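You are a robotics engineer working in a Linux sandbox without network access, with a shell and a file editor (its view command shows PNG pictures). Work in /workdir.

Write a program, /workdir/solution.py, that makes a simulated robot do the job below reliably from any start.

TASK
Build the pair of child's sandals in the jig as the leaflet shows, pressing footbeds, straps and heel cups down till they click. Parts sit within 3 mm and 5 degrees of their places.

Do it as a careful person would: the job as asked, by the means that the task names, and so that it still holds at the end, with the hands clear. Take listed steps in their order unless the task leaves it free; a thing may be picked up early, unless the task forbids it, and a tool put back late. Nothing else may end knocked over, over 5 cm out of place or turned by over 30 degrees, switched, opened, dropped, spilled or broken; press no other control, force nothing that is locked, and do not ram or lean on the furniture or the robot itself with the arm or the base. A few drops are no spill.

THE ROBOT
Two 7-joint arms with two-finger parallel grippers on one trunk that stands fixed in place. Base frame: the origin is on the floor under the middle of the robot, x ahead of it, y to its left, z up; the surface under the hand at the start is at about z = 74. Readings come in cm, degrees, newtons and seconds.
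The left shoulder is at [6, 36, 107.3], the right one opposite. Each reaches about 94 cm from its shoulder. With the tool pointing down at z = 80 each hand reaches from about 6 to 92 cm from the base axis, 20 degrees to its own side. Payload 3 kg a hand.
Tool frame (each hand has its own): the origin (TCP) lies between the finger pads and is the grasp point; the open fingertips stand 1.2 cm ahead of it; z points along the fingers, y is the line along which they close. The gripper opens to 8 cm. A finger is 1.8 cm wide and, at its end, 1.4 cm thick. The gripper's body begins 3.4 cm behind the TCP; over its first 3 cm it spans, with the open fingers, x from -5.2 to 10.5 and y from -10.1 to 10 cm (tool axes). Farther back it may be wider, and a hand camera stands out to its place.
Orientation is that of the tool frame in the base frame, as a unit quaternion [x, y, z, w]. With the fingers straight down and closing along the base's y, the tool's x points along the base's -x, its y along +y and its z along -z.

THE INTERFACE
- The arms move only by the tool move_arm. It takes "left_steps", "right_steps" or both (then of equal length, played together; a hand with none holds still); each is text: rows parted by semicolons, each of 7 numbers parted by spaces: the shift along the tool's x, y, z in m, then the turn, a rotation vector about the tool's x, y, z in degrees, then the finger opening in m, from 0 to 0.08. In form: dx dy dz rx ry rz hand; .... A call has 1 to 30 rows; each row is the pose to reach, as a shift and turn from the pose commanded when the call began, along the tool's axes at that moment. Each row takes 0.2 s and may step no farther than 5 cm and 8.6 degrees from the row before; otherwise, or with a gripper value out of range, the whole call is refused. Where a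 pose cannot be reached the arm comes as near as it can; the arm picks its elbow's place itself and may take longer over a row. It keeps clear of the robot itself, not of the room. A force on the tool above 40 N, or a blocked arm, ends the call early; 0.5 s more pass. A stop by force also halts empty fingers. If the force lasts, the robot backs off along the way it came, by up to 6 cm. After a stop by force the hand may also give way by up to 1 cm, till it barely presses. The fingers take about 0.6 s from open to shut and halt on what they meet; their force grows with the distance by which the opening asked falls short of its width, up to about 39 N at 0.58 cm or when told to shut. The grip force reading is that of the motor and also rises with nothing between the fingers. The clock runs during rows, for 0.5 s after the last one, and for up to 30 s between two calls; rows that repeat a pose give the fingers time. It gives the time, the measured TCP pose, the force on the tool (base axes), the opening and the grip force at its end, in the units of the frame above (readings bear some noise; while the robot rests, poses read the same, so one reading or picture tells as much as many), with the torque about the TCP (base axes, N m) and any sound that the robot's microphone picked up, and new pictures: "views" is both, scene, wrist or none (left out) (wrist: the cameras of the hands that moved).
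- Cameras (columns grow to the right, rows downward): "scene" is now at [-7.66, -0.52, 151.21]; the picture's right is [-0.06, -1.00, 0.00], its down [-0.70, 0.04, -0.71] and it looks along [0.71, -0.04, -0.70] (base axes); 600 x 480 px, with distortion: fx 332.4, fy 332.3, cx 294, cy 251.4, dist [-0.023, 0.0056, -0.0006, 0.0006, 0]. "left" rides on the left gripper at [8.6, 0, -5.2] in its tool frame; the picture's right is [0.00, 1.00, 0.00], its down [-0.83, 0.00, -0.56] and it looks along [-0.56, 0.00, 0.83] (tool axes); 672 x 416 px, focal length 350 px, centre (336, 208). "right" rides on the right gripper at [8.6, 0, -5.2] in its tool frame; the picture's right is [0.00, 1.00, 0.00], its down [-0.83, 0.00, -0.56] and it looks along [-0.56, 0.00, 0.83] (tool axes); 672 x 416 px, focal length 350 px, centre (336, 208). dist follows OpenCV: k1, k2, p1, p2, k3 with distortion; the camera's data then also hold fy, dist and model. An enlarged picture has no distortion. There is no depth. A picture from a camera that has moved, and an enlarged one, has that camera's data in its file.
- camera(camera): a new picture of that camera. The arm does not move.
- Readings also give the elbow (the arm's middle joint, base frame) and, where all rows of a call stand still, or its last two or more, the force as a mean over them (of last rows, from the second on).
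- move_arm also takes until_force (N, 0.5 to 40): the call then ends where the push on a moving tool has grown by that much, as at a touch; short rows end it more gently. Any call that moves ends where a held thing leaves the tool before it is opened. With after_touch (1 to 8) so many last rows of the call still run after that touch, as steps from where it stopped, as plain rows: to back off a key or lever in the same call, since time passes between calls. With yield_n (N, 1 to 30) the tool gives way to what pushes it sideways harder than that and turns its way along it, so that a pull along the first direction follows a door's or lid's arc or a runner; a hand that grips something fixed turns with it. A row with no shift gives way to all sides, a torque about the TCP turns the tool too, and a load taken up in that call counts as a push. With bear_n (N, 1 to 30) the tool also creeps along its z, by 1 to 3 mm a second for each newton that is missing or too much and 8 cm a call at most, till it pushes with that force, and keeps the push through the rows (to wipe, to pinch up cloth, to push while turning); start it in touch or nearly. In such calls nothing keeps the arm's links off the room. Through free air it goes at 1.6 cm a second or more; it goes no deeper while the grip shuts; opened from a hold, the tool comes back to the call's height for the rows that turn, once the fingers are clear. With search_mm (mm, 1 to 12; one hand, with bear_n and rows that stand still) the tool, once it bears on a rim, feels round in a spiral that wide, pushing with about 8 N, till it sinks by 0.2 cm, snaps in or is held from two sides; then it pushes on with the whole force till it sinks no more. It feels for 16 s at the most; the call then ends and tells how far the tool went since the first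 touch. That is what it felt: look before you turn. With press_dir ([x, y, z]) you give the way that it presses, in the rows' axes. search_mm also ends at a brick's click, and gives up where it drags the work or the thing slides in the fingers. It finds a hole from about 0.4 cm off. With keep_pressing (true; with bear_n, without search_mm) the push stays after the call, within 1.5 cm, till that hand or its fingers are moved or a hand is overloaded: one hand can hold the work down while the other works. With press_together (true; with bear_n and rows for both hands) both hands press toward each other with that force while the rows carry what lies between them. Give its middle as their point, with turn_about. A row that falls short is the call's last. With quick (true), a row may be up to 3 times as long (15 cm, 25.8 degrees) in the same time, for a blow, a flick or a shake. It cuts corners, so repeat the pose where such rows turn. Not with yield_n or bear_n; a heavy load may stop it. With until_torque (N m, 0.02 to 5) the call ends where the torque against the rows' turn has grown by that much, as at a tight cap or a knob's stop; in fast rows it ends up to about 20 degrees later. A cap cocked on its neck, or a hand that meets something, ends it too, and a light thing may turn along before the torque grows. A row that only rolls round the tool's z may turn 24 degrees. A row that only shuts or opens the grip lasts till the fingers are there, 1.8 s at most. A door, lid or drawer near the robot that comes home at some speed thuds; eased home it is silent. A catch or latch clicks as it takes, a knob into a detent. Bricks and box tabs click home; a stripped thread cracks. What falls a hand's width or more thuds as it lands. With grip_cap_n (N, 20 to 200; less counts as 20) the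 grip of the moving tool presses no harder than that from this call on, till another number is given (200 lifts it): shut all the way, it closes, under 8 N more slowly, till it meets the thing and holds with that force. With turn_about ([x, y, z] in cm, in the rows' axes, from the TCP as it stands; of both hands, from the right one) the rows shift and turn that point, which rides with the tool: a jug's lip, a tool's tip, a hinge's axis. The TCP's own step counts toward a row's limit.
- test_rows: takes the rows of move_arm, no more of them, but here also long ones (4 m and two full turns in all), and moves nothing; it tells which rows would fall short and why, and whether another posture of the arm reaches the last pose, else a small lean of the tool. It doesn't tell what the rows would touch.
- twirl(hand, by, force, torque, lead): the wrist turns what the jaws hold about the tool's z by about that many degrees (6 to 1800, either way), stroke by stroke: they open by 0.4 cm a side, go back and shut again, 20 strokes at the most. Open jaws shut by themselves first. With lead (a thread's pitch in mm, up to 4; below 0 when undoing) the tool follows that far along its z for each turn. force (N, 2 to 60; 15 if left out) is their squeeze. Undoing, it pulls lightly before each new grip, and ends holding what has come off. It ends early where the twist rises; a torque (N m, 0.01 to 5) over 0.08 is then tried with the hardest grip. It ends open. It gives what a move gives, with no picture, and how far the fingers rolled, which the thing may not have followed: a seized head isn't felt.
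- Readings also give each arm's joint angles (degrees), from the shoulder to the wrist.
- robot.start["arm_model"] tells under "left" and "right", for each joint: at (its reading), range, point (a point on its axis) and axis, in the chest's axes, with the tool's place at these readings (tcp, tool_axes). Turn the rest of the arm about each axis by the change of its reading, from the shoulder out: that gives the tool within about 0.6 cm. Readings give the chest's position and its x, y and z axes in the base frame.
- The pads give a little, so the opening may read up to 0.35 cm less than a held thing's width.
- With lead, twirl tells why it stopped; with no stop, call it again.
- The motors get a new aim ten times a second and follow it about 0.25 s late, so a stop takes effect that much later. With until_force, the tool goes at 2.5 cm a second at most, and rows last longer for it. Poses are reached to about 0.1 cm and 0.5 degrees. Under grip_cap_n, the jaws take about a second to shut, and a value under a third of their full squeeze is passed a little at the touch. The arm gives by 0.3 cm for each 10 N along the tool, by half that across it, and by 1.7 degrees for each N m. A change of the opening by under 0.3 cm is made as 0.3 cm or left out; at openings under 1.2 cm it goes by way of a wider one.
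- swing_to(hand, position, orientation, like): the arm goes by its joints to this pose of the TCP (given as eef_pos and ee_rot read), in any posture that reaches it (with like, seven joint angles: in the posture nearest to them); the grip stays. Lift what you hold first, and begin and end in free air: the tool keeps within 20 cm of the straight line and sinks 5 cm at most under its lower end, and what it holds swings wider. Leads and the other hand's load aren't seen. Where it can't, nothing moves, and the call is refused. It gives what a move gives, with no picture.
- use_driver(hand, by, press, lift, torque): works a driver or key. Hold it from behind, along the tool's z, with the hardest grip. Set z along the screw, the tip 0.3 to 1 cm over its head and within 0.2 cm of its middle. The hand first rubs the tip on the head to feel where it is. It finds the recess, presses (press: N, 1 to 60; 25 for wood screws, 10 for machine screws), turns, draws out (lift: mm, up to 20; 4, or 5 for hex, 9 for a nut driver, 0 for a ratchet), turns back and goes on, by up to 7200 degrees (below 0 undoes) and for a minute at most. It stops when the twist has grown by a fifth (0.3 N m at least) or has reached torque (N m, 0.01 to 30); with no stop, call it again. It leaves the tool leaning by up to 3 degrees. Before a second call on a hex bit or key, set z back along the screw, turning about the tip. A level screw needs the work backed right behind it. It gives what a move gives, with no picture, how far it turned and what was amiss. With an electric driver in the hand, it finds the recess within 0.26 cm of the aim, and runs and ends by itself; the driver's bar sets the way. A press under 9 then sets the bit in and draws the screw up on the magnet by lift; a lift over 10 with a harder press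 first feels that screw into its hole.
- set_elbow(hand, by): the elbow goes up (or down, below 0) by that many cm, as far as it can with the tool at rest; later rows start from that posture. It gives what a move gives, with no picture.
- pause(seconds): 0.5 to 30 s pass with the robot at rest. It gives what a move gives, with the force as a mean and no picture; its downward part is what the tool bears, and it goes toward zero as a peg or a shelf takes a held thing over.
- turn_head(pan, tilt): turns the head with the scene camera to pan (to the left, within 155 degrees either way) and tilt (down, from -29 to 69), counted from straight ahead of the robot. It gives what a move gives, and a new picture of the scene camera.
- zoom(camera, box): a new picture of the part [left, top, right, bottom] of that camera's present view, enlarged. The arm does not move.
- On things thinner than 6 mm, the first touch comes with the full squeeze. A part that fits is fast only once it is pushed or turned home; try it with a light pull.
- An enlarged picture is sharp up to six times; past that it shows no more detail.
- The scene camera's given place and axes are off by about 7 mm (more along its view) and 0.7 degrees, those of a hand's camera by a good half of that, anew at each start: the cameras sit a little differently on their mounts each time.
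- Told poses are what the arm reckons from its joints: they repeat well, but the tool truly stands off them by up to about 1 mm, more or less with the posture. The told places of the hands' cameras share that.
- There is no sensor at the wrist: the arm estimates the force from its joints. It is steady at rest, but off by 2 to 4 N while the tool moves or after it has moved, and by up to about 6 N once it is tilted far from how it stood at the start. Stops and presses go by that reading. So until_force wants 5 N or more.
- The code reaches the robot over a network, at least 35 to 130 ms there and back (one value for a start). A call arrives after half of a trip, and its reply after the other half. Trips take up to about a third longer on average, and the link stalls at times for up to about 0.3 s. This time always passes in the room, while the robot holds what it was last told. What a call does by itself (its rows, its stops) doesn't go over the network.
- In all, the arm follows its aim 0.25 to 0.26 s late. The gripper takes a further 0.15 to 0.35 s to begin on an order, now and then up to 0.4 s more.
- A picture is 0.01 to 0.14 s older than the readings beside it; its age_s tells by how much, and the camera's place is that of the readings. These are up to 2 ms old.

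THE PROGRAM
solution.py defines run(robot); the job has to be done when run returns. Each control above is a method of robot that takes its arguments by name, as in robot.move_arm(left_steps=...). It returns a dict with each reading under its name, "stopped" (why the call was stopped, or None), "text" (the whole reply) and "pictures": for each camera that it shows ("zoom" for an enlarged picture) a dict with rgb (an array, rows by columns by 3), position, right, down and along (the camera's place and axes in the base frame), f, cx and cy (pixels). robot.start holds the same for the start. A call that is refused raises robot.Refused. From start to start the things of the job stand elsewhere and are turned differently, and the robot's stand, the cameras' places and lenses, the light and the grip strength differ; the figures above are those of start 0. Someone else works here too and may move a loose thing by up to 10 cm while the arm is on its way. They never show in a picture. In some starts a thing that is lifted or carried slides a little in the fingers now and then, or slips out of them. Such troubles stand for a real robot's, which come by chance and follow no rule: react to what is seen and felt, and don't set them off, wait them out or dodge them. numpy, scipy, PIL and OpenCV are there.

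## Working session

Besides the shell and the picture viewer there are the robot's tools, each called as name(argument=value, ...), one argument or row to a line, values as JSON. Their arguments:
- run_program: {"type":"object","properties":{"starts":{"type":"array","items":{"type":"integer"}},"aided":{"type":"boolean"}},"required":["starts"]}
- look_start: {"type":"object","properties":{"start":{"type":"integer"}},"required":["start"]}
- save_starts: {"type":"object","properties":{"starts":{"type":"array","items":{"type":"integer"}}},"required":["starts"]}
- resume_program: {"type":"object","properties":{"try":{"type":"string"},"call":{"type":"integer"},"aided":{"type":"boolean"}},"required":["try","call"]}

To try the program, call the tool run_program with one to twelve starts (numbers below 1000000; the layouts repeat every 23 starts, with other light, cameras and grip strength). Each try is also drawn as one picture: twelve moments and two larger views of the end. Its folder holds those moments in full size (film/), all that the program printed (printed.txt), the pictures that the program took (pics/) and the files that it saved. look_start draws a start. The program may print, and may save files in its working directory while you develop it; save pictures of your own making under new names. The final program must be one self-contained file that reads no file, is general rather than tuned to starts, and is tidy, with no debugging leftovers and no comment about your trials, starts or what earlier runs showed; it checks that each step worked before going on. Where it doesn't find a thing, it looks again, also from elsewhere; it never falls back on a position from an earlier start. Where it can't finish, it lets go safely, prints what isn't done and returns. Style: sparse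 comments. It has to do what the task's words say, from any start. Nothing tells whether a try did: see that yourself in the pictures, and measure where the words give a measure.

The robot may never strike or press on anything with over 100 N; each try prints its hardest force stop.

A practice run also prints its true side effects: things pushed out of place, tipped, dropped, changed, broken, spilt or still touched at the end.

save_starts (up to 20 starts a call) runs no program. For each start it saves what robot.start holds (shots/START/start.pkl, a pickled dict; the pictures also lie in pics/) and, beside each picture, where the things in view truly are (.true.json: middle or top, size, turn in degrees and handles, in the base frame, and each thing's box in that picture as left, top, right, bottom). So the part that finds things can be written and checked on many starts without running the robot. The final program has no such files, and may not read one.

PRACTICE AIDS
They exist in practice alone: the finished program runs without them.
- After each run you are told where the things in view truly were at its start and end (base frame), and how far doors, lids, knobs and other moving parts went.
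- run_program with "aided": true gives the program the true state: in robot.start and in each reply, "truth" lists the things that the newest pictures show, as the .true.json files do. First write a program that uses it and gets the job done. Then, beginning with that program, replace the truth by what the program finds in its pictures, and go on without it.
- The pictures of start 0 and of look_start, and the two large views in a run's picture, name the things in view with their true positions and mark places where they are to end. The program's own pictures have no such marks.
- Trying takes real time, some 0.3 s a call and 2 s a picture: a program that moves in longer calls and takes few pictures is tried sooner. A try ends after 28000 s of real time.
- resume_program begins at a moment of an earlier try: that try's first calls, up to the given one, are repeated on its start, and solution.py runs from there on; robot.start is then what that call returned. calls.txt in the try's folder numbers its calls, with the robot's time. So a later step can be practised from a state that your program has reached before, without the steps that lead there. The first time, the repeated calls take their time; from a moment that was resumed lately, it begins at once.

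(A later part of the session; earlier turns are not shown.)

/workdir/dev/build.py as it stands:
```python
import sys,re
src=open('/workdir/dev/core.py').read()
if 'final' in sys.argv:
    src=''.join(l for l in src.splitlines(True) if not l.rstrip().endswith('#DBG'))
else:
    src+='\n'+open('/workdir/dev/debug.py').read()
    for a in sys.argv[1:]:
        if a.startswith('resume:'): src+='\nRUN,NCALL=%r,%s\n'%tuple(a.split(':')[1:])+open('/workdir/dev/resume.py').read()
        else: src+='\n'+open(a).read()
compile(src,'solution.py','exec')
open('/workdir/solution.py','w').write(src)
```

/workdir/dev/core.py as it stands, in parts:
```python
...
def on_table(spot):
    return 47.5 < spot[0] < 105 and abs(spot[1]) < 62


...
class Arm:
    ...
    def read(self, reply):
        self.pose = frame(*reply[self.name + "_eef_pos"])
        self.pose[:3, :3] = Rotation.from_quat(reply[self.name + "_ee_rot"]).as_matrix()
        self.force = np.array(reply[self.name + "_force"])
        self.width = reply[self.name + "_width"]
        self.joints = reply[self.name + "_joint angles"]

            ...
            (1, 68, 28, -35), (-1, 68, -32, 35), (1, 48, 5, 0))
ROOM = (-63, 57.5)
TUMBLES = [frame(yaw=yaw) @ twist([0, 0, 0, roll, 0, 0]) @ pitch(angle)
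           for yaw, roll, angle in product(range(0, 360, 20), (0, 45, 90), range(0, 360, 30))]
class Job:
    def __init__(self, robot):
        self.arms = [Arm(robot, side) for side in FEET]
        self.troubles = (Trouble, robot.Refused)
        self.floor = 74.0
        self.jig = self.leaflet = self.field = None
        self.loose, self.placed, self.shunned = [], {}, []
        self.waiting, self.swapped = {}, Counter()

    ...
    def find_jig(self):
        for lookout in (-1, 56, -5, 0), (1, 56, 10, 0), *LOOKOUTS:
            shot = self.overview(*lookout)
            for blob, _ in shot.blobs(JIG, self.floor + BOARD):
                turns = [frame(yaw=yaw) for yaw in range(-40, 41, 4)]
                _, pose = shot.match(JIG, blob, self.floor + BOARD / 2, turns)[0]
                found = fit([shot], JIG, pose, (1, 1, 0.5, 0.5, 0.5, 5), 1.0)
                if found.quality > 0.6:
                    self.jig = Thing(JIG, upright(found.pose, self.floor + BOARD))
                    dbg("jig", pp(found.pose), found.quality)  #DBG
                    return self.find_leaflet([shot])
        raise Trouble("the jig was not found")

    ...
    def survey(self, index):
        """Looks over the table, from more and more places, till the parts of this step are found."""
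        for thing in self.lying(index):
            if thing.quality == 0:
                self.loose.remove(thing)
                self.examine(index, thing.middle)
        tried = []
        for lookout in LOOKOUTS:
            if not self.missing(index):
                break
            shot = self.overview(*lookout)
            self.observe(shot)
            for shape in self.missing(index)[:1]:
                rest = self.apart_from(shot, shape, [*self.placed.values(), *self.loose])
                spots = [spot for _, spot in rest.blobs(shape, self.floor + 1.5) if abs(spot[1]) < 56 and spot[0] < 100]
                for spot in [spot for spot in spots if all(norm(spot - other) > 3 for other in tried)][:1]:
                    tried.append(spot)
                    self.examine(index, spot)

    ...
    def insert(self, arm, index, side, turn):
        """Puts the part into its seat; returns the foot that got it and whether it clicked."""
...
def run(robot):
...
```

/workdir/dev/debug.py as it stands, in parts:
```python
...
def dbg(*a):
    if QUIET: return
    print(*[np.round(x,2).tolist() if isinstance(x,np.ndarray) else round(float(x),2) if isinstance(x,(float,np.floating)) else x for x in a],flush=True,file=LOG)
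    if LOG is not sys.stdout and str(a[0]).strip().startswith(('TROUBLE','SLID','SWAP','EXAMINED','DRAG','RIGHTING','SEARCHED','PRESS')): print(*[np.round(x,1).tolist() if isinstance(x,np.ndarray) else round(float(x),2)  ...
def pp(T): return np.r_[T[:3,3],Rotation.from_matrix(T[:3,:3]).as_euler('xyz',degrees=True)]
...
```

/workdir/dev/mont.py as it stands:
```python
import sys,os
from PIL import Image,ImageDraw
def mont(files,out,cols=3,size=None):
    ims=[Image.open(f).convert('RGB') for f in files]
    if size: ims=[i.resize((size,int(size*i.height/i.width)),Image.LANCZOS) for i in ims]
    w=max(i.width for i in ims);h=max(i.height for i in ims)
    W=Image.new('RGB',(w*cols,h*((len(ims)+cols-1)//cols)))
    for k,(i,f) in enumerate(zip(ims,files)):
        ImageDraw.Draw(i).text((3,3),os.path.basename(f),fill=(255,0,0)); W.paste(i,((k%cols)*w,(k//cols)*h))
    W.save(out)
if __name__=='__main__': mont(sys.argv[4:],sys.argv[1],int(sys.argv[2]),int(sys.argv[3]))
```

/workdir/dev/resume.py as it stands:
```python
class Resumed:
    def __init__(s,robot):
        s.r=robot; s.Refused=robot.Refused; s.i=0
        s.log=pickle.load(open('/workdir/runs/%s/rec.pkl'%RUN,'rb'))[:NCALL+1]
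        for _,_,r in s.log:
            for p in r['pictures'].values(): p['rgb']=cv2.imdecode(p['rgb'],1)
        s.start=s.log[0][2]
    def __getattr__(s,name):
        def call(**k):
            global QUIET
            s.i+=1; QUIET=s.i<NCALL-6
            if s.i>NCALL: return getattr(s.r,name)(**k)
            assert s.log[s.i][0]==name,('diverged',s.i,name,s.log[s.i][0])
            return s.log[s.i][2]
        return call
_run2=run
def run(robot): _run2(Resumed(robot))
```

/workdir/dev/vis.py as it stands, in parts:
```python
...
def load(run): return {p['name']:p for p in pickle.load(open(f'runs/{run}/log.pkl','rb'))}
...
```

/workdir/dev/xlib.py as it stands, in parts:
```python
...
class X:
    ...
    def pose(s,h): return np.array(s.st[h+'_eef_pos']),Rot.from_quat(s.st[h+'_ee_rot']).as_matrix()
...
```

View /tmp/m.png

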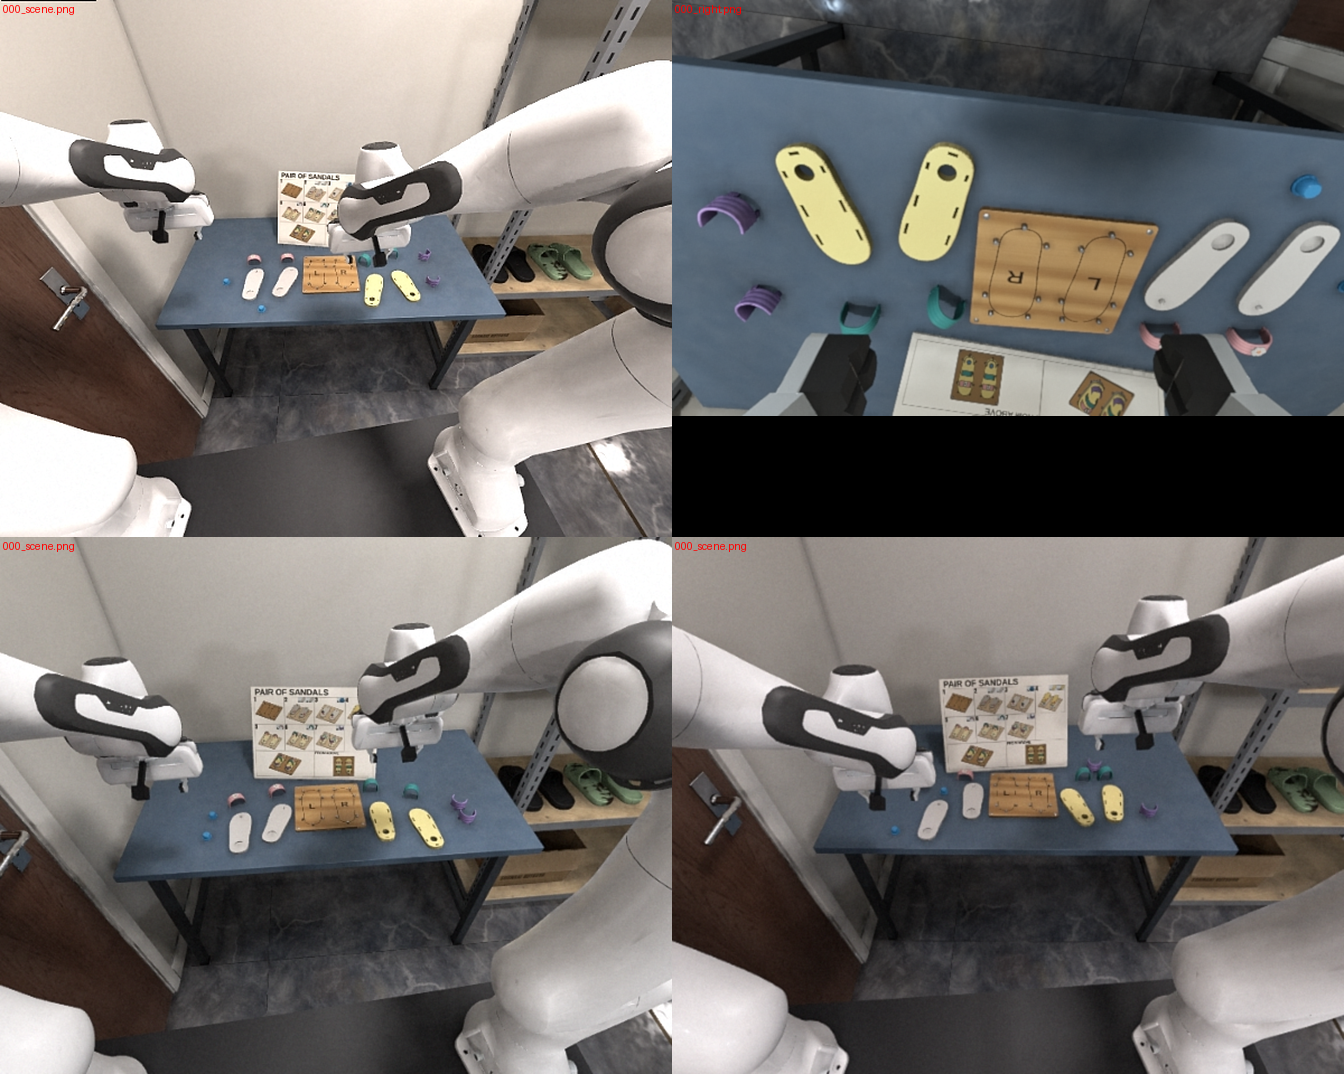

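```bash
cd /workdir && python3 - <<'E'
s=open('dev/core.py').read()
s=s.replace("ROOM = (-63, 57.5)\n","")
s=s.replace("ROOM[","self.room[")
s=s.replace("""        self.floor = 74.0
""","""        self.floor, self.room = 74.0, (-62, 56)
""")
s=s.replace("""                    dbg("jig", pp(found.pose), found.quality)  #DBG
""","""                    self.room = (min(self.room[0], found.pose[1, 3] - 61), max(self.room[1], found.pose[1, 3] + 60))
                    dbg("jig", pp(found.pose), found.quality)  #DBG
""")
s=s.replace("return 47.5 < spot[0] < 105 and abs(spot[1]) < 62","return 47.5 < spot[0] < 105 and -70 < spot[1] < 60")
s=s.replace("if abs(spot[1]) < 56 and spot[0] < 100]","if abs(spot[1] - self.jig.pose[1, 3]) < 54]")
open('dev/core.py','w').write(s)
E
OVER=0 python3 dev/t_plan.py 18 9 19 && python3 dev/build.py
```

```text
18 [ 74. -14.  -7.] [18.  2.] 5s ouL3 ouR1 paL0 paR0 foR3 foR1 toR20 toL12 inR1 inR1 cuR8 FAIL no plan[array([ 77., -54.,  76.])]
9 [ 76. -12.  -3.] [14.  4.] 7s ouR2 ouR1 paL0 paL6 foR3 foR1 toR19 toL12 inR6 inR1 cuR7 FAIL no plan[array([ 63., -53.,  76.])]
19 [ 76. -13.  -4.] [13.  5.] 5s ouR2 ouR19 paL1 paL7 foR1 foR1 toL10> toL14 toR1 inR5 inR1 cuR10 cuR4
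```

run_program(
  starts=[12,1,0],
)

```text
start 12: the program ran to its end; ended at 497 s after 298 calls; force stops 0; side effects: none; picture: runs/014_start12/film.png
truly, at the start (base frame, cm): white left-foot outsole middle [68.7, 27.0, 74.8], turned -77.0 degrees; blue heel pad middle [78.0, 41.8, 74.8], turned -98.0 degrees; white right-foot outsole middle [66.1, 17.3, 74.8], turned -84.0 degrees; blue heel pad middle [83.7, 38.7, 74.8], turned -111.0 degrees; yellow left-foot footbed middle [67.4, -17.1, 74.6], turned -86.0 degrees; pink toe strap middle [80.7, 27.9, 75.9], turned -90.0 degrees; teal instep strap middle [83.2, -18.3, 76.4], turned -66.0 degrees; purple heel cup middle [74.0, -38.6, 75.7], turned -84.0 degrees; yellow right-foot footbed middle [66.8, -26.5, 74.6], turned -81.0 degrees; pink toe strap middle [78.3, 16.4, 75.9], turned -83.0 degrees; teal instep strap middle [89.8, -29.3, 76.4], turned -50.0 degrees; purple heel cup middle [82.1, -36.6, 75.7], turned -55.0 degrees; door lever middle [33.5, 65.7, 102.1], turned to -0.0 degrees (shut 0.0, open 40.0)
truly, at the end (base frame, cm): white left-foot outsole middle [74.8, 5.6, 75.6], turned -86.0 degrees; blue heel pad middle [69.7, 5.2, 76.2], turned -129.0 degrees; white right-foot outsole middle [75.4, -4.9, 75.6], turned -86.0 degrees; yellow left-foot footbed middle [74.8, 5.6, 76.4], turned -86.0 degrees; pink toe strap middle [78.4, 5.8, 78.1], turned -86.0 degrees; teal instep strap middle [74.2, 5.5, 78.6], turned -86.0 degrees; purple heel cup middle [68.7, 5.2, 77.9], turned -86.0 degrees; yellow right-foot footbed middle [75.4, -4.9, 76.4], turned -86.0 degrees; pink toe strap middle [79.0, -4.6, 78.1], turned -86.0 degrees; teal instep strap middle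 [74.8, -4.9, 78.6], turned -86.0 degrees; purple heel cup middle [69.3, -5.3, 77.9], turned -86.0 degrees; door lever middle [33.5, 65.7, 102.1], turned to -0.0 degrees (shut 0.0, open 40.0)
truly, parts that move: door lever turns from 0 (shut) to 40 (open) degrees: -0 at the start, -0 to -0 on the way, -0 at the end
  SEARCHED [-0.1, -0.0, 0.1, 0.1, 0.1, 0.2] [-0.9, -0.5, 2.2]
SLID instep strap [0.2, -0.0, -0.0, 0.0, -10.5, -0.4] 0.48 0.7 219
  SEARCHED [-0.2, 0.0, 0.1, -0.1, -0.6, 0.4] [-0.3, -2.2, 7.0]
SWAP heel cup
  SEARCHED [-0.1, -0.1, 0.2, 0.9, -0.9, -0.6] [0.9, 0.6, 0.9]
cpu 20 calls 298

start 1: the program ran to its end; ended at 637 s after 367 calls; force stops 1, the hardest at 67 N; side effects: none; picture: runs/014_start1/film.png
truly, at the start (base frame, cm): white left-foot outsole middle [70.6, 20.2, 74.8], turned -80.0 degrees; blue heel pad middle [81.4, 28.5, 74.8], turned -78.0 degrees; white right-foot outsole middle [69.2, 9.4, 74.8], turned -87.0 degrees; blue heel pad middle [68.7, 31.3, 74.8], turned -66.0 degrees; yellow left-foot footbed middle [70.3, -24.0, 74.6], turned -88.0 degrees; pink toe strap middle [82.5, 18.0, 75.9], turned -87.0 degrees; teal instep strap middle [87.0, -25.0, 76.4], turned -104.0 degrees; purple heel cup middle [70.2, -46.9, 75.7], turned -99.0 degrees; yellow right-foot footbed middle [69.4, -35.2, 74.6], turned -77.0 degrees; pink toe strap middle [80.5, 8.4, 75.9], turned -98.0 degrees; teal instep strap middle [89.0, -34.4, 76.4], turned -93.0 degrees; purple heel cup middle [76.5, -46.0, 75.7], turned -121.0 degrees; door lever middle [37.6, 60.7, 102.1], turned to -0.0 degrees (shut 0.0, open 40.0)
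truly, at the end (base frame, cm): white left-foot outsole middle [74.3, -2.3, 75.6], turned -91.0 degrees; blue heel pad middle [69.1, -2.3, 76.2], turned -108.0 degrees; white right-foot outsole middle [74.4, -12.7, 75.6], turned -90.0 degrees; yellow left-foot footbed middle [74.3, -2.3, 76.4], turned -91.0 degrees; pink toe strap middle [77.9, -2.4, 78.1], turned -91.0 degrees; teal instep strap middle [73.7, -2.3, 78.6], turned -91.0 degrees; purple heel cup middle [68.2, -2.2, 77.9], turned -91.0 degrees; yellow right-foot footbed middle [74.4, -12.7, 76.4], turned -90.0 degrees; pink toe strap middle [78.0, -12.7, 78.1], turned 90.0 degrees; teal instep strap middle [73.8, -12.7, 78.6], turned -90.0 degrees; purple heel cup middle [68.3, -12.6, 77.9], turned -90.0 degrees; door lever middle [37.6, 60.7, 102.1], turned to -0.0 degrees (shut 0.0, open 40.0)
truly, parts that move: door lever turns from 0 (shut) to 40 (open) degrees: -0 at the start, -0 to -0 on the way, -0 at the end
SLID instep strap [0.6, -0.0, 0.1, 0.4, -12.1, -1.5] 0.41 0.7 235
  SEARCHED [-0.6, 0.0, 0.7, 0.4, -0.2, 1.1] [1.5, 2.2, 6.2]
TROUBLE the instep strap would not go in 241
SLID instep strap [0.5, -0.0, -0.4, -0.2, -4.1, 0.0] 0.56 0.8 259
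  SEARCHED [0.1, 0.1, 1.1, -0.3, -0.2, 0.4] [0.5, -5.0, 6.5]
TROUBLE the instep strap would not go in 265
  SEARCHED [-0.0, -0.1, 0.2, 0.1, -0.3, 0.1] [-1.7, 0.7, 1.5]
SWAP heel cup
cpu 23 calls 367

start 0: the program ran to its end; ended at 673 s after 373 calls; force stops 0; side effects: none; picture: runs/014_start0/film.png
truly, at the start (base frame, cm): white left-foot outsole middle [65.0, 23.2, 74.8], turned -98.0 degrees; blue heel pad middle [76.8, 25.8, 74.8], turned -95.0 degrees; white right-foot outsole middle [62.0, 10.6, 74.8], turned -75.0 degrees; blue heel pad middle [75.5, 32.8, 74.8], turned -115.0 degrees; yellow left-foot footbed middle [65.1, -20.7, 74.6], turned -86.0 degrees; pink toe strap middle [91.5, 24.0, 75.9], turned -62.0 degrees; teal instep strap middle [80.5, -20.3, 76.4], turned -71.0 degrees; purple heel cup middle [59.8, -42.4, 75.7], turned -54.0 degrees; yellow right-foot footbed middle [66.5, -29.7, 74.6], turned -88.0 degrees; pink toe strap middle [78.9, 9.5, 75.9], turned -124.0 degrees; teal instep strap middle [82.4, -33.6, 76.4], turned -79.0 degrees; purple heel cup middle [86.4, -43.2, 75.7], turned -84.0 degrees; door lever middle [35.5, 63.3, 102.1], turned to -0.0 degrees (shut 0.0, open 40.0)
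truly, at the end (base frame, cm): white left-foot outsole middle [73.8, 1.3, 75.6], turned -89.0 degrees; blue heel pad middle [68.6, 1.2, 76.2], turned -124.0 degrees; white right-foot outsole middle [74.0, -9.3, 75.6], turned -88.0 degrees; blue heel pad middle [68.9, -9.4, 76.2], turned -144.0 degrees; yellow left-foot footbed middle [73.8, 1.3, 76.4], turned -89.0 degrees; pink toe strap middle [77.6, -9.1, 78.1], turned -88.0 degrees; teal instep strap middle [73.2, 1.2, 78.6], turned 91.0 degrees; purple heel cup middle [67.7, 1.2, 77.9], turned -89.0 degrees; yellow right-foot footbed middle [74.0, -9.3, 76.4], turned -88.0 degrees; pink toe strap middle [77.4, 1.3, 78.1], turned -89.0 degrees; teal instep strap middle [73.4, -9.3, 78.6], turned -89.0 degrees; purple heel cup middle [67.9, -9.4, 77.9], turned -88.0 degrees; door lever middle [35.5, 63.3, 102.1], turned to -0.0 degrees (shut 0.0, open 40.0)
truly, parts that move: door lever turns from 0 (shut) to 40 (open) degrees: -0 at the start, -0 to -0 on the way, -0 at the end
SLID right footbed [-0.4, 0.0, 0.0, 0.1, 0.6, -0.1] 0.34 0.96 154
SWAP toe strap
TROUBLE the toe strap has to change hands 177
PRESS toe strap [-0.1, -0.0, -0.2, 0.1, -0.2, 0.1]
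TROUBLE the toe strap is not where it was 217
TROUBLE the left hand was stopped: stopped in row 13 (left hand): the held thi 230
SLID instep strap [0.9, -0.0, -0.4, 0.1, -6.9, -1.6] 0.18 0.84 268
  SEARCHED [0.0, 0.0, 1.7, 0.0, -0.2, 0.2] [-2.6, -2.7, 10.2]
TROUBLE the instep strap would not go in 274
  SEARCHED [-0.0, -0.0, 0.2, 0.0, -0.3, 0.8] [0.9, 0.9, 2.4]
cpu 31 calls 373
```

```bash
cd /workdir && cp dev/core.py dev/core_v3.py; sed -n '/PLAN instep/,$p' runs/014_start1/log.txt | cut -c1-220
```

```text
PLAN instep strap 1 15.36 True right [0.5, 3.09, 30.0, 0.0] 6.13 224
pick instep strap right [86.98, -24.96, 74.03, 0.05, -0.08, 165.95] 0.96
  gripped [0.07, 0.03, 0.08, -0.32, 0.24, 0.27] 0.66 2.07 0.02
  grip [0.01, -0.01, 0.01, 0.27, 0.02, -0.72] 0.41 6.0 4.37 0.02
SLID instep strap [0.61, -0.01, 0.08, 0.45, -12.09, -1.52] 0.41 0.7 235
  base left footbed [-0.01, -0.09, 0.01, -0.01, -0.02, -0.01] 0.94
  grip [-0.02, 0.03, 0.01, -0.07, -0.13, -1.26] 0.65 12.72 4.45 -0.0
  base left footbed [0.02, -0.0, 0.0, -0.01, -0.04, 0.05] 0.96
     [240] stopped in row 7 (right hand): force
  in [-0.03, 0.0, 1.02, -0.26, -0.28, 0.07] [-0.8, 1.2, -0.5]
     [241] the right tool went since the first touch: [-0.63, -0.01, -0.29]
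  SEARCHED [-0.62, 0.04, 0.69, 0.39, -0.18, 1.1] [1.5, 2.2, 6.2]
TROUBLE the instep strap would not go in 241
     [245] stopped in row 10 (right hand): force
PLAN instep strap -1 5.83 True right [-0.1, 2.59, 20.0, 180.0] 6.13 248
pick instep strap right [88.94, -34.43, 74.02, -0.0, 0.08, -3.34] 0.97
  gripped [-0.02, 0.01, -0.06, 0.39, -0.23, -0.0] 0.95 2.15 -0.0
  grip [0.03, 0.05, 0.01, 0.6, -0.06, -0.8] 0.56 4.54 4.25 0.05
SLID instep strap [0.52, -0.0, -0.37, -0.24, -4.08, 0.03] 0.56 0.8 259
  base right footbed [0.01, -0.01, 0.01, -0.0, -0.04, 0.04] 0.95
  grip [-0.0, -0.05, 0.01, 0.46, 0.09, -0.73] 0.54 4.37 4.68 -0.01
  base right footbed [-0.0, 0.02, 0.0, 0.0, -0.02, 0.04] 0.97
     [264] stopped in row 6 (right hand): force
  in [0.1, 0.03, 1.24, 0.04, -0.08, -0.09] [0.4, 0.6, 0.0]
     [265] the right tool went since the first touch: [0.02, 0.04, -0.08]
  SEARCHED [0.06, 0.06, 1.11, -0.26, -0.2, 0.45] [0.5, -5.0, 6.5]
TROUBLE the instep strap would not go in 265
     [270] stopped in row 9 (right hand): force
PLAN instep strap 1 0.8 True right [0.0, 2.35, 0.0, -0.0] 6.13 273
pick instep strap right [62.49, -24.09, 74.02, -0.01, 0.1, -2.27] 0.94
  gripped [0.01, 0.03, -0.0, 0.27, -0.26, 0.12] 0.98 2.15 0.0
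  grip [0.05, -0.01, 0.07, -0.12, -0.08, 0.16] 0.8 6.8 4.56 0.01
  base left footbed [-0.18, -0.1, -0.03, -0.0, -0.04, -0.48] 1.0
  grip [0.0, 0.01, 0.0, 0.3, -0.24, -0.46] 0.64 5.91 4.68 0.01
  base left footbed [0.0, 0.01, -0.01, -0.0, -0.02, -0.02] 0.99
     [291] stopped in row 11 (right hand): force
  in [0.03, 0.08, 0.19, -0.11, -0.11, 0.04] [-0.3, 1.5, 0.7]
     [292] heard: snap | stopped in row 12 (right hand): force
  pressed 18 [0.08, 0.03, 0.08] [-0.5, 1.9, 0.3]
  base left footbed [-0.02, 0.01, -0.02, -0.0, -0.02, -0.22] 0.97
sits instep strap 1 [-0.02, 0.01, 0.05, 0.3, 0.28, 0.03] 0.9
PLAN instep strap -1 0.81 True right [0.0, 2.35, 0.0, -0.0] 6.13 295
pick instep strap right [61.43, 7.86, 73.96, 0.0, -0.16, -0.23] 0.91
  gripped [-0.02, 0.04, 0.0, 0.22, 0.3, -0.28] 1.0 2.15 0.0
  grip [0.02, -0.06, 0.04, -0.04, -0.08, 0.5] 0.99 5.96 4.29 0.04
  base right footbed [-0.19, 0.07, -0.02, 0.0, -0.04, 0.22] 1.0
  grip [0.01, 0.01, 0.04, 0.01, -0.42, -0.37] 0.68 6.3 4.68 0.01
  base right footbed [0.01, 0.0, -0.02, -0.0, -0.03, 0.06] 1.0
     [313] stopped in row 8 (right hand): force
  in [0.03, -0.03, 0.66, -0.08, -0.21, 0.1] [0.0, 0.5, -0.2]
     [314] the right tool went since the first touch: [-0.05, -0.06, -0.49] | stopped in row 2 (right hand): it sank and bears again, or is held from two sides; the commanded pose is now the measured one
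  SEARCHED [-0.01, -0.08, 0.17, 0.15, -0.32, 0.1] [-1.7, 0.7, 1.5]
     [315] stopped in row 10 (right hand): force
  pressed 18 [0.09, 0.07, 0.17] [0.1, 0.6, 1.1]
     [316] heard: snap | stopped in row 15 (right hand): force
  pressed 28 [0.1, 0.05, 0.06] [-1.7, 0.0, 4.1]
  base right footbed [0.13, -0.04, -0.03, 0.0, -0.0, -0.11] 1.0
sits instep strap -1 [-0.04, 0.01, 0.05, 0.4, 0.49, -0.01] 0.9
PLAN heel cup 1 0.86 True right [0.1, 2.5, 0.0, 180.0] 5.88 319
pick heel cup right [77.19, -46.39, 74.06, 0.01, 0.18, -30.73] 0.99
  gripped [0.63, -0.02, -0.02, 0.14, 2.65, -1.33] 0.99 3.0 -0.02
  grip [0.02, 0.0, 0.03, -0.14, -0.67, -0.01] 1.0 12.12 3.0 -0.0
  base left footbed [-0.02, -0.02, -0.0, 0.0, 0.01, -0.02] 0.89
  grip [0.0, 0.02, -0.0, -0.05, 0.07, -0.01] 0.99 11.97 3.0 -0.0
  base left footbed [-0.01, 0.02, -0.0, -0.0, 0.02, -0.05] 0.86
SWAP heel cup
  grip [0.01, -0.01, -0.0, 0.03, -0.05, 0.38] 1.0 13.84 4.21 0.02
  base right footbed [-0.07, -0.01, -0.0, 0.0, 0.02, 0.01] 0.92
  grip [-0.02, -0.05, -0.02, 0.1, 0.03, 0.02] 1.0 14.16 4.49 0.0
  base right footbed [0.03, -0.02, -0.0, -0.0, 0.01, 0.03] 0.91
     [340] stopped in row 12 (right hand): force
  in [0.04, 0.03, 0.19, -0.19, 0.08, -0.18] [-0.9, -0.6, -0.3]
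     [341] heard: snap | stopped in row 11 (right hand): force
  pressed 18 [0.01, 0.02, 0.07] [-1.2, -1.2, -1.4]
  base right footbed [0.04, 0.03, 0.0, 0.0, 0.01, -0.37] 0.89
sits heel cup -1 [-0.02, -0.0, 0.08, -0.02, 0.14, 0.24] 0.9
PLAN heel cup 1 0.74 True right [0.1, 2.5, 0.0, 180.0] 5.88 344
pick heel cup right [70.92, -47.04, 74.04, -0.04, 0.19, -8.7] 0.99
     [351] stops so far: 1, the hardest at 67 N | stopped in row 3 (right hand): the force on the tool passed its limit at 67 N (the readings are from after the stop); the commanded pose is now the measured one
     [352] stops so far: 1, the hardest at 67 N
  gripped [0.77, 0.03, 0.32, 0.55, 2.72, -0.28] 1.0 2.96 -0.01
     [354] stops so far: 1, the hardest at 67 N
     [355] stops so far: 1, the hardest at 67 N
     [356] stops so far: 1, the hardest at 67 N
  grip [0.01, -0.01, 0.01, -0.06, -0.16, -0.01] 0.99 15.66 4.41 0.0
  base left footbed [0.01, -0.02, 0.01, -0.01, 0.03, 0.03] 0.88
     [358] stops so far: 1, the hardest at 67 N
  grip [0.02, -0.01, 0.01, 0.04, 0.15, 0.1] 0.99 15.44 4.45 0.0
  base left footbed [-0.02, -0.01, 0.01, 0.0, 0.02, 0.03] 0.85
     [360] stops so far: 1, the hardest at 67 N
     [361] stops so far: 1, the hardest at 67 N
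     [362] stops so far: 1, the hardest at 67 N | stopped in row 11 (right hand): force
  in [0.05, 0.02, 0.16, -0.03, -0.04, 0.17] [0.6, -0.3, 1.0]
     [363] heard: snap | stops so far: 1, the hardest at 67 N | stopped in row 12 (right hand): force
  pressed 18 [0.02, 0.07, 0.03] [-1.1, -0.2, 0.1]
     [364] stops so far: 1, the hardest at 67 N
     [365] stops so far: 1, the hardest at 67 N
  base left footbed [0.11, 0.05, 0.02, -0.0, 0.02, 0.1] 0.87
sits heel cup 1 [-0.02, 0.0, 0.1, 0.06, 0.2, 0.36] 0.92
     [367] stops so far: 1, the hardest at 67 N
```

View /workdir/runs/014_start1/film.png

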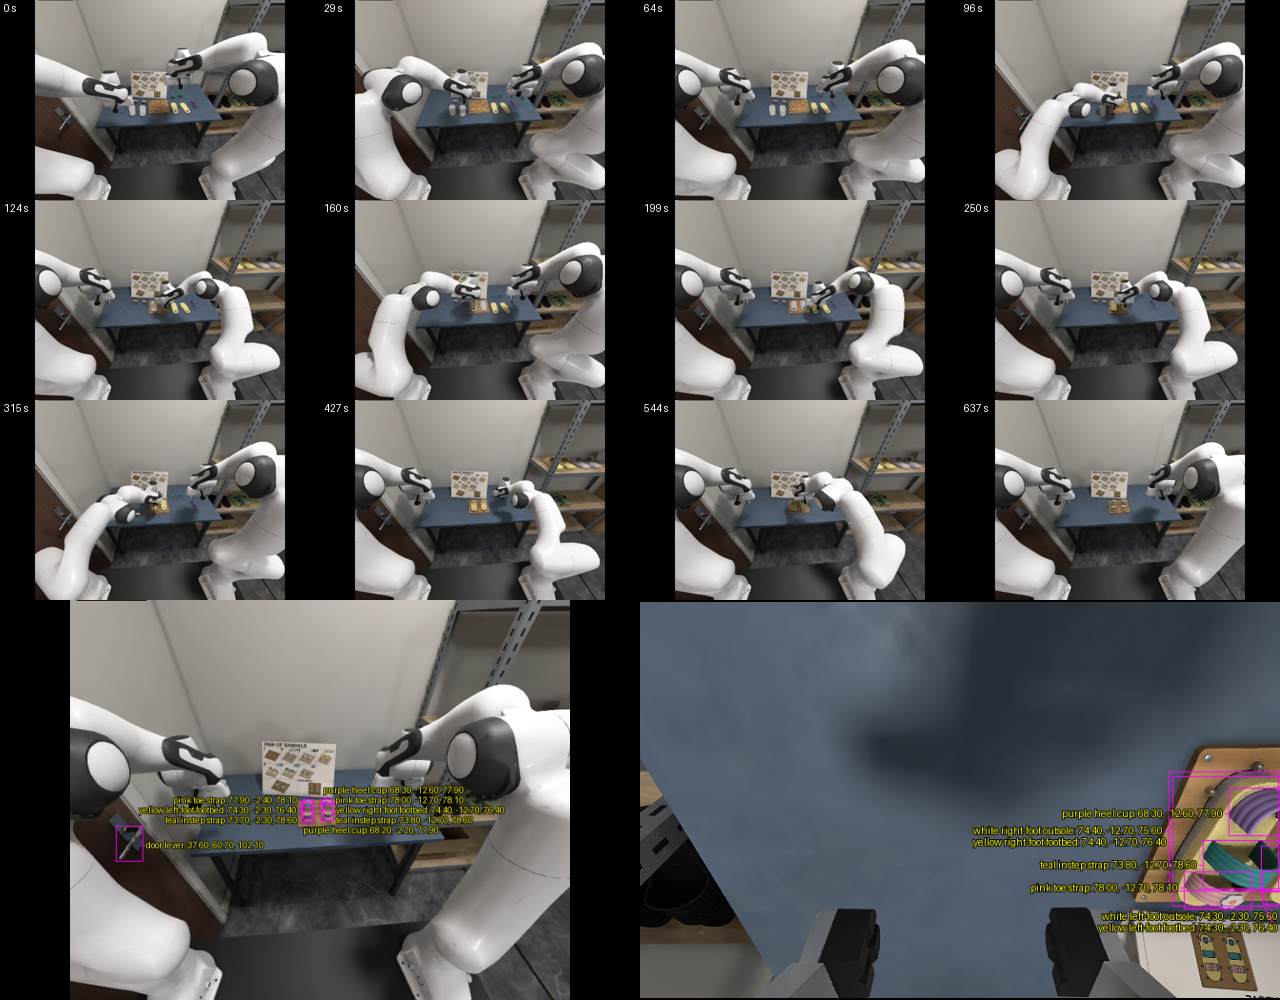

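```bash
cd /workdir && ls runs/014_start1/dbg | tr '\n' ' '; cat > dev/tr.py <<'E'
import sys; sys.path.insert(0,'/workdir/dev')
import pickle,numpy as np
from scipy.spatial.transform import Rotation as R
log=pickle.load(open('/workdir/runs/%s/rec.pkl'%sys.argv[1],'rb'))
for i in range(int(sys.argv[2]),min(len(log),int(sys.argv[3])+1)):
    n,k,r=log[i]
    h='left' if 'left_steps' in k or k.get('camera')=='left' or k.get('hand')=='left' else 'right'
    o={a:b for a,b in k.items() if not a.endswith('_steps') and a not in('camera','press_dir','box')}
    rows=k.get(h+'_steps','').split(';')
    if h+'_eef_pos' not in r: print(i,n,o); continue
    print(i,n[:4],h[0],len(rows),o or '','t%.1f'%r['clock'],r[h+'_eef_pos'],(R.from_quat(r[h+'_ee_rot'])*R.from_quat([0,1,0,0])).as_euler('xyz',degrees=True).round(1).tolist(),'F',r[h+'_force'],'M',r[h+'_moment'],'w',r[h+'_width'],r[h+'_finger_force'],r.get('heard') or '',str(r['stopped'] or '')[:60])
E
python3 dev/tr.py 014_start1 324 331; python3 dev/tr.py 014_start1 348 356; cd runs/014_start1/dbg; python3 ../../../dev/mont.py /tmp/m.png 3 480 232.jpg 235.jpg 237.jpg 256.jpg 259.jpg 261.jpg 348.jpg 353.jpg 356.jpg
```

```text
003.jpg 005.jpg 007.jpg 009.jpg 011.jpg 013.jpg 015.jpg 018.jpg 020.jpg 022.jpg 024.jpg 026.jpg 028.jpg 031.jpg 036.jpg 039.jpg 042.jpg 044.jpg 048.jpg 051.jpg 053.jpg 059.jpg 063.jpg 065.jpg 069.jpg 072.jpg 074.jpg 080.jpg 083.jpg 085.jpg 089.jpg 092.jpg 094.jpg 100.jpg 102.jpg 104.jpg 108.jpg 111.jpg 113.jpg 119.jpg 123.jpg 125.jpg 129.jpg 132.jpg 134.jpg 141.jpg 144.jpg 146.jpg 150.jpg 153.jpg 155.jpg 163.jpg 166.jpg 168.jpg 172.jpg 175.jpg 181.jpg 183.jpg 187.jpg 190.jpg 192.jpg 200.jpg 204.jpg 206.jpg 210.jpg 214.jpg 216.jpg 224.jpg 226.jpg 228.jpg 232.jpg 235.jpg 237.jpg 250.jpg 252.jpg 256.jpg 259.jpg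 261.jpg 277.jpg 279.jpg 283.jpg 286.jpg 288.jpg 295.jpg 298.jpg 300.jpg 304.jpg 308.jpg 310.jpg 319.jpg 321.jpg 323.jpg 327.jpg 331.jpg 333.jpg 335.jpg 337.jpg 344.jpg 346.jpg 348.jpg 353.jpg 357.jpg 359.jpg 366.jpg 324 move r 2  t569.0 [77.3, -46.47, 79.34] [0.1, -0.3, -31.1] F [0.2, 0.8, -0.9] M [-0.05, -0.1, 0.02] w 5.89 0.1  
325 move r 9 {'until_force': 7} t571.4 [77.29, -46.43, 76.58] [0.1, -0.3, -31.0] F [-0.2, 0.0, 0.0] M [0.12, -0.14, 0.06] w 5.89 0.0  
326 move r 3  t573.0 [77.24, -46.39, 76.49] [0.0, 0.0, -31.0] F [-0.8, 0.1, 0.1] M [0.14, -0.03, 0.04] w 3.0 39.1  
327 zoom {}
328 move r 4  t574.5 [77.26, -46.45, 78.99] [0.0, 0.0, -31.0] F [-0.3, 1.1, -0.3] M [0.03, -0.12, -0.19] w 3.0 39.1  
329 move r 30  t581.1 [61.81, -3.01, 81.6] [0.1, -2.8, -3.2] F [0.4, 1.1, -0.8] M [-0.13, -0.11, -0.11] w 3.0 39.0  
330 move r 9  t583.6 [69.65, -2.23, 81.45] [0.2, -2.7, -2.8] F [0.1, 0.3, -0.2] M [0.13, -0.09, -0.1] w 3.0 39.0  
331 zoom {}
348 zoom {}
349 move r 2  t606.3 [70.97, -47.0, 79.25] [0.1, -0.2, -8.8] F [1.1, 1.5, 0.1] M [-0.17, 0.06, 0.01] w 5.89 0.1  
350 move r 8 {'until_force': 7} t608.6 [70.99, -47.07, 76.48] [0.0, -0.2, -8.8] F [0.2, 1.0, -0.2] M [-0.04, 0.01, -0.1] w 5.89 0.1  
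351 move r 3  t610.2 [71.07, -47.07, 76.81] [0.1, 0.0, -8.8] F [-0.9, 0.6, 0.7] M [0.01, -0.17, 0.06] w 2.96 38.7  stopped in row 3 (right hand): the force on the tool passed 
352 move r 3  t611.4 [71.08, -47.07, 76.85] [0.1, 0.0, -8.8] F [-1.1, 0.9, 1.2] M [0.06, -0.16, 0.05] w 2.96 39.5  
353 zoom {}
354 move r 4  t612.9 [71.07, -47.09, 79.06] [0.0, 0.0, -8.8] F [1.7, 2.2, 0.6] M [-0.09, 0.11, -0.17] w 2.96 38.6  
355 move r 30  t619.5 [69.69, -2.3, 81.84] [0.5, -2.6, -2.0] F [-0.1, 0.5, 0.4] M [-0.07, 0.03, 0.06] w 3.78 41.2  
356 move r 1  t620.3 [69.67, -2.3, 81.85] [0.5, -2.6, -2.0] F [-0.2, 0.6, 0.4] M [-0.08, 0.02, 0.07] w 4.41 38.9  Traceback (most recent call last):
  File "/workdir/runs/014_start1/dbg/../../../dev/mont.py", line 11, in <module>
    if __name__=='__main__': mont(sys.argv[4:],sys.argv[1],int(sys.argv[2]),int(sys.argv[3]))
                             ~~~~^^^^^^^^^^^^^^^^^^^^^^^^^^^^^^^^^^^^^^^^^^^^^^^^^^^^^^^^^^^^
  File "/workdir/runs/014_start1/dbg/../../../dev/mont.py", line 4, in mont
    ims=[Image.open(f).convert('RGB') for f in files]
         ~~~~~~~~~~^^^
    fp = builtins.open(filename, "rb")
FileNotFoundError: [Errno 2] No such file or directory: '356.jpg'
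```

View /tmp/m.png

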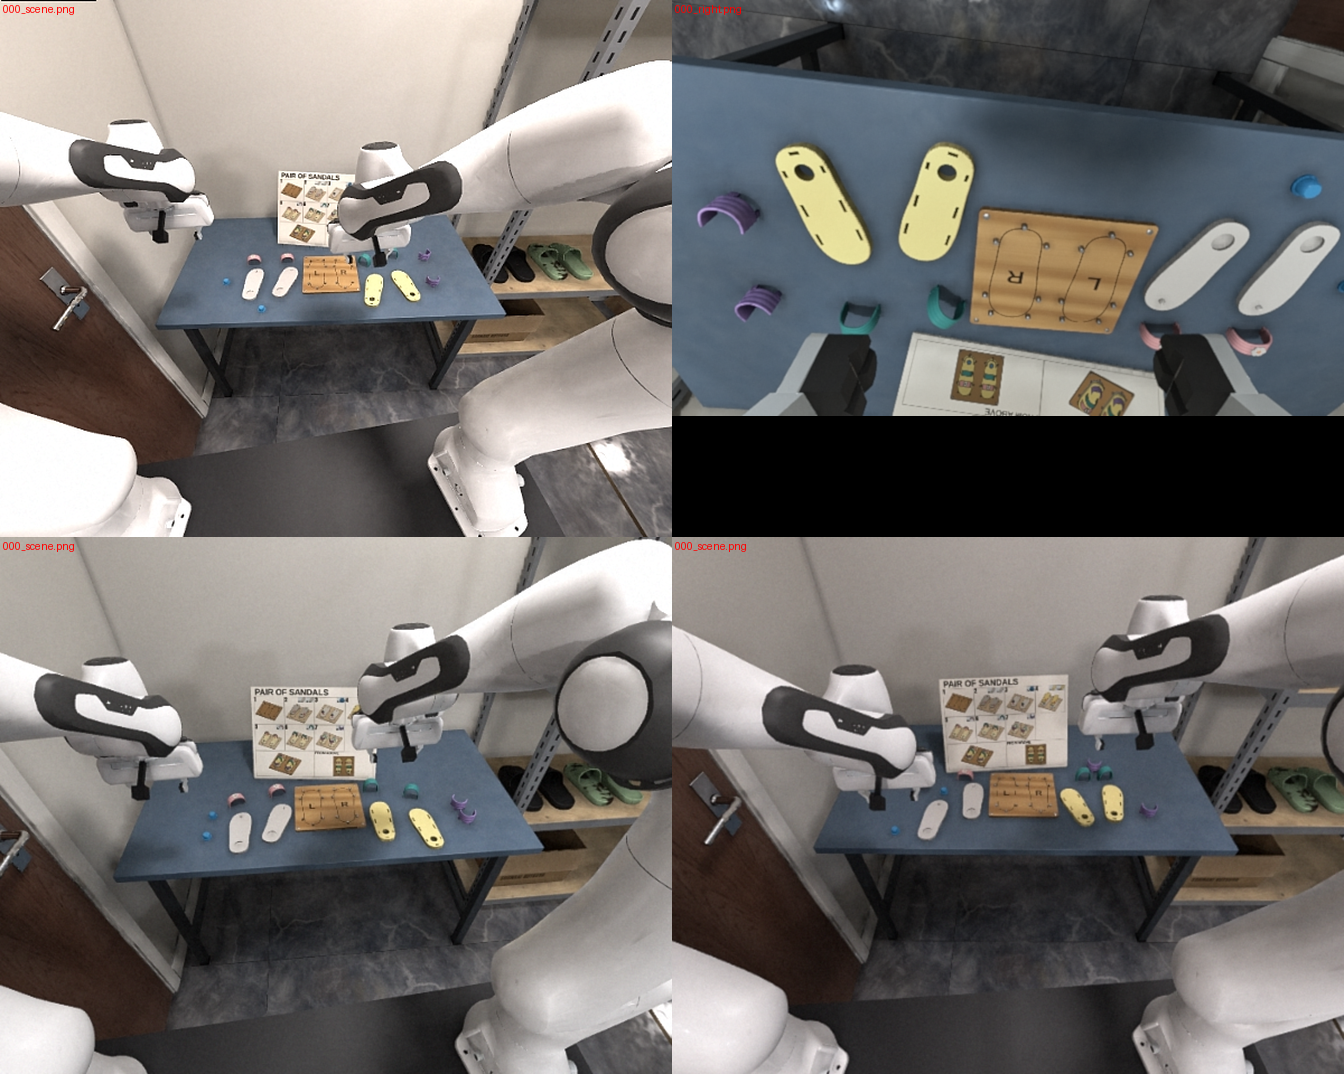

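```bash
cd /workdir && cat > dev/show.py <<'E'
"""show.py cols width RUN n n n [RUN n n] : montage of overlays (n) or raw pictures (rN) -> /tmp/m.png"""
import sys,os,pickle; sys.path.insert(0,'/workdir/dev')
from mont import mont
import cv2
files=[];log=None
if os.path.exists('/tmp/m.png'): os.remove('/tmp/m.png')
for a in sys.argv[3:]:
    if '_' in a: run=a;log=None;continue
    f='/workdir/runs/%s/dbg/%03d.jpg'%(run,int(a.lstrip('r')))
    if a[0]=='r':
        log=log or pickle.load(open(f'/workdir/runs/{run}/rec.pkl','rb'))
        ps=list(log[int(a[1:])][2]['pictures'].values())
        f='/tmp/%s_%s.png'%(run[9:],a)
        if ps: cv2.imwrite(f,cv2.imdecode(ps[0]['rgb'],1)[...,::-1])
    if os.path.exists(f): files.append(f)
    else: print('no',f)
mont(files,'/tmp/m.png',int(sys.argv[1]),int(sys.argv[2]))
E
python3 dev/show.py 3 480 014_start1 232 235 237 256 259 261 348 353 357
```

```text
(no output)
```

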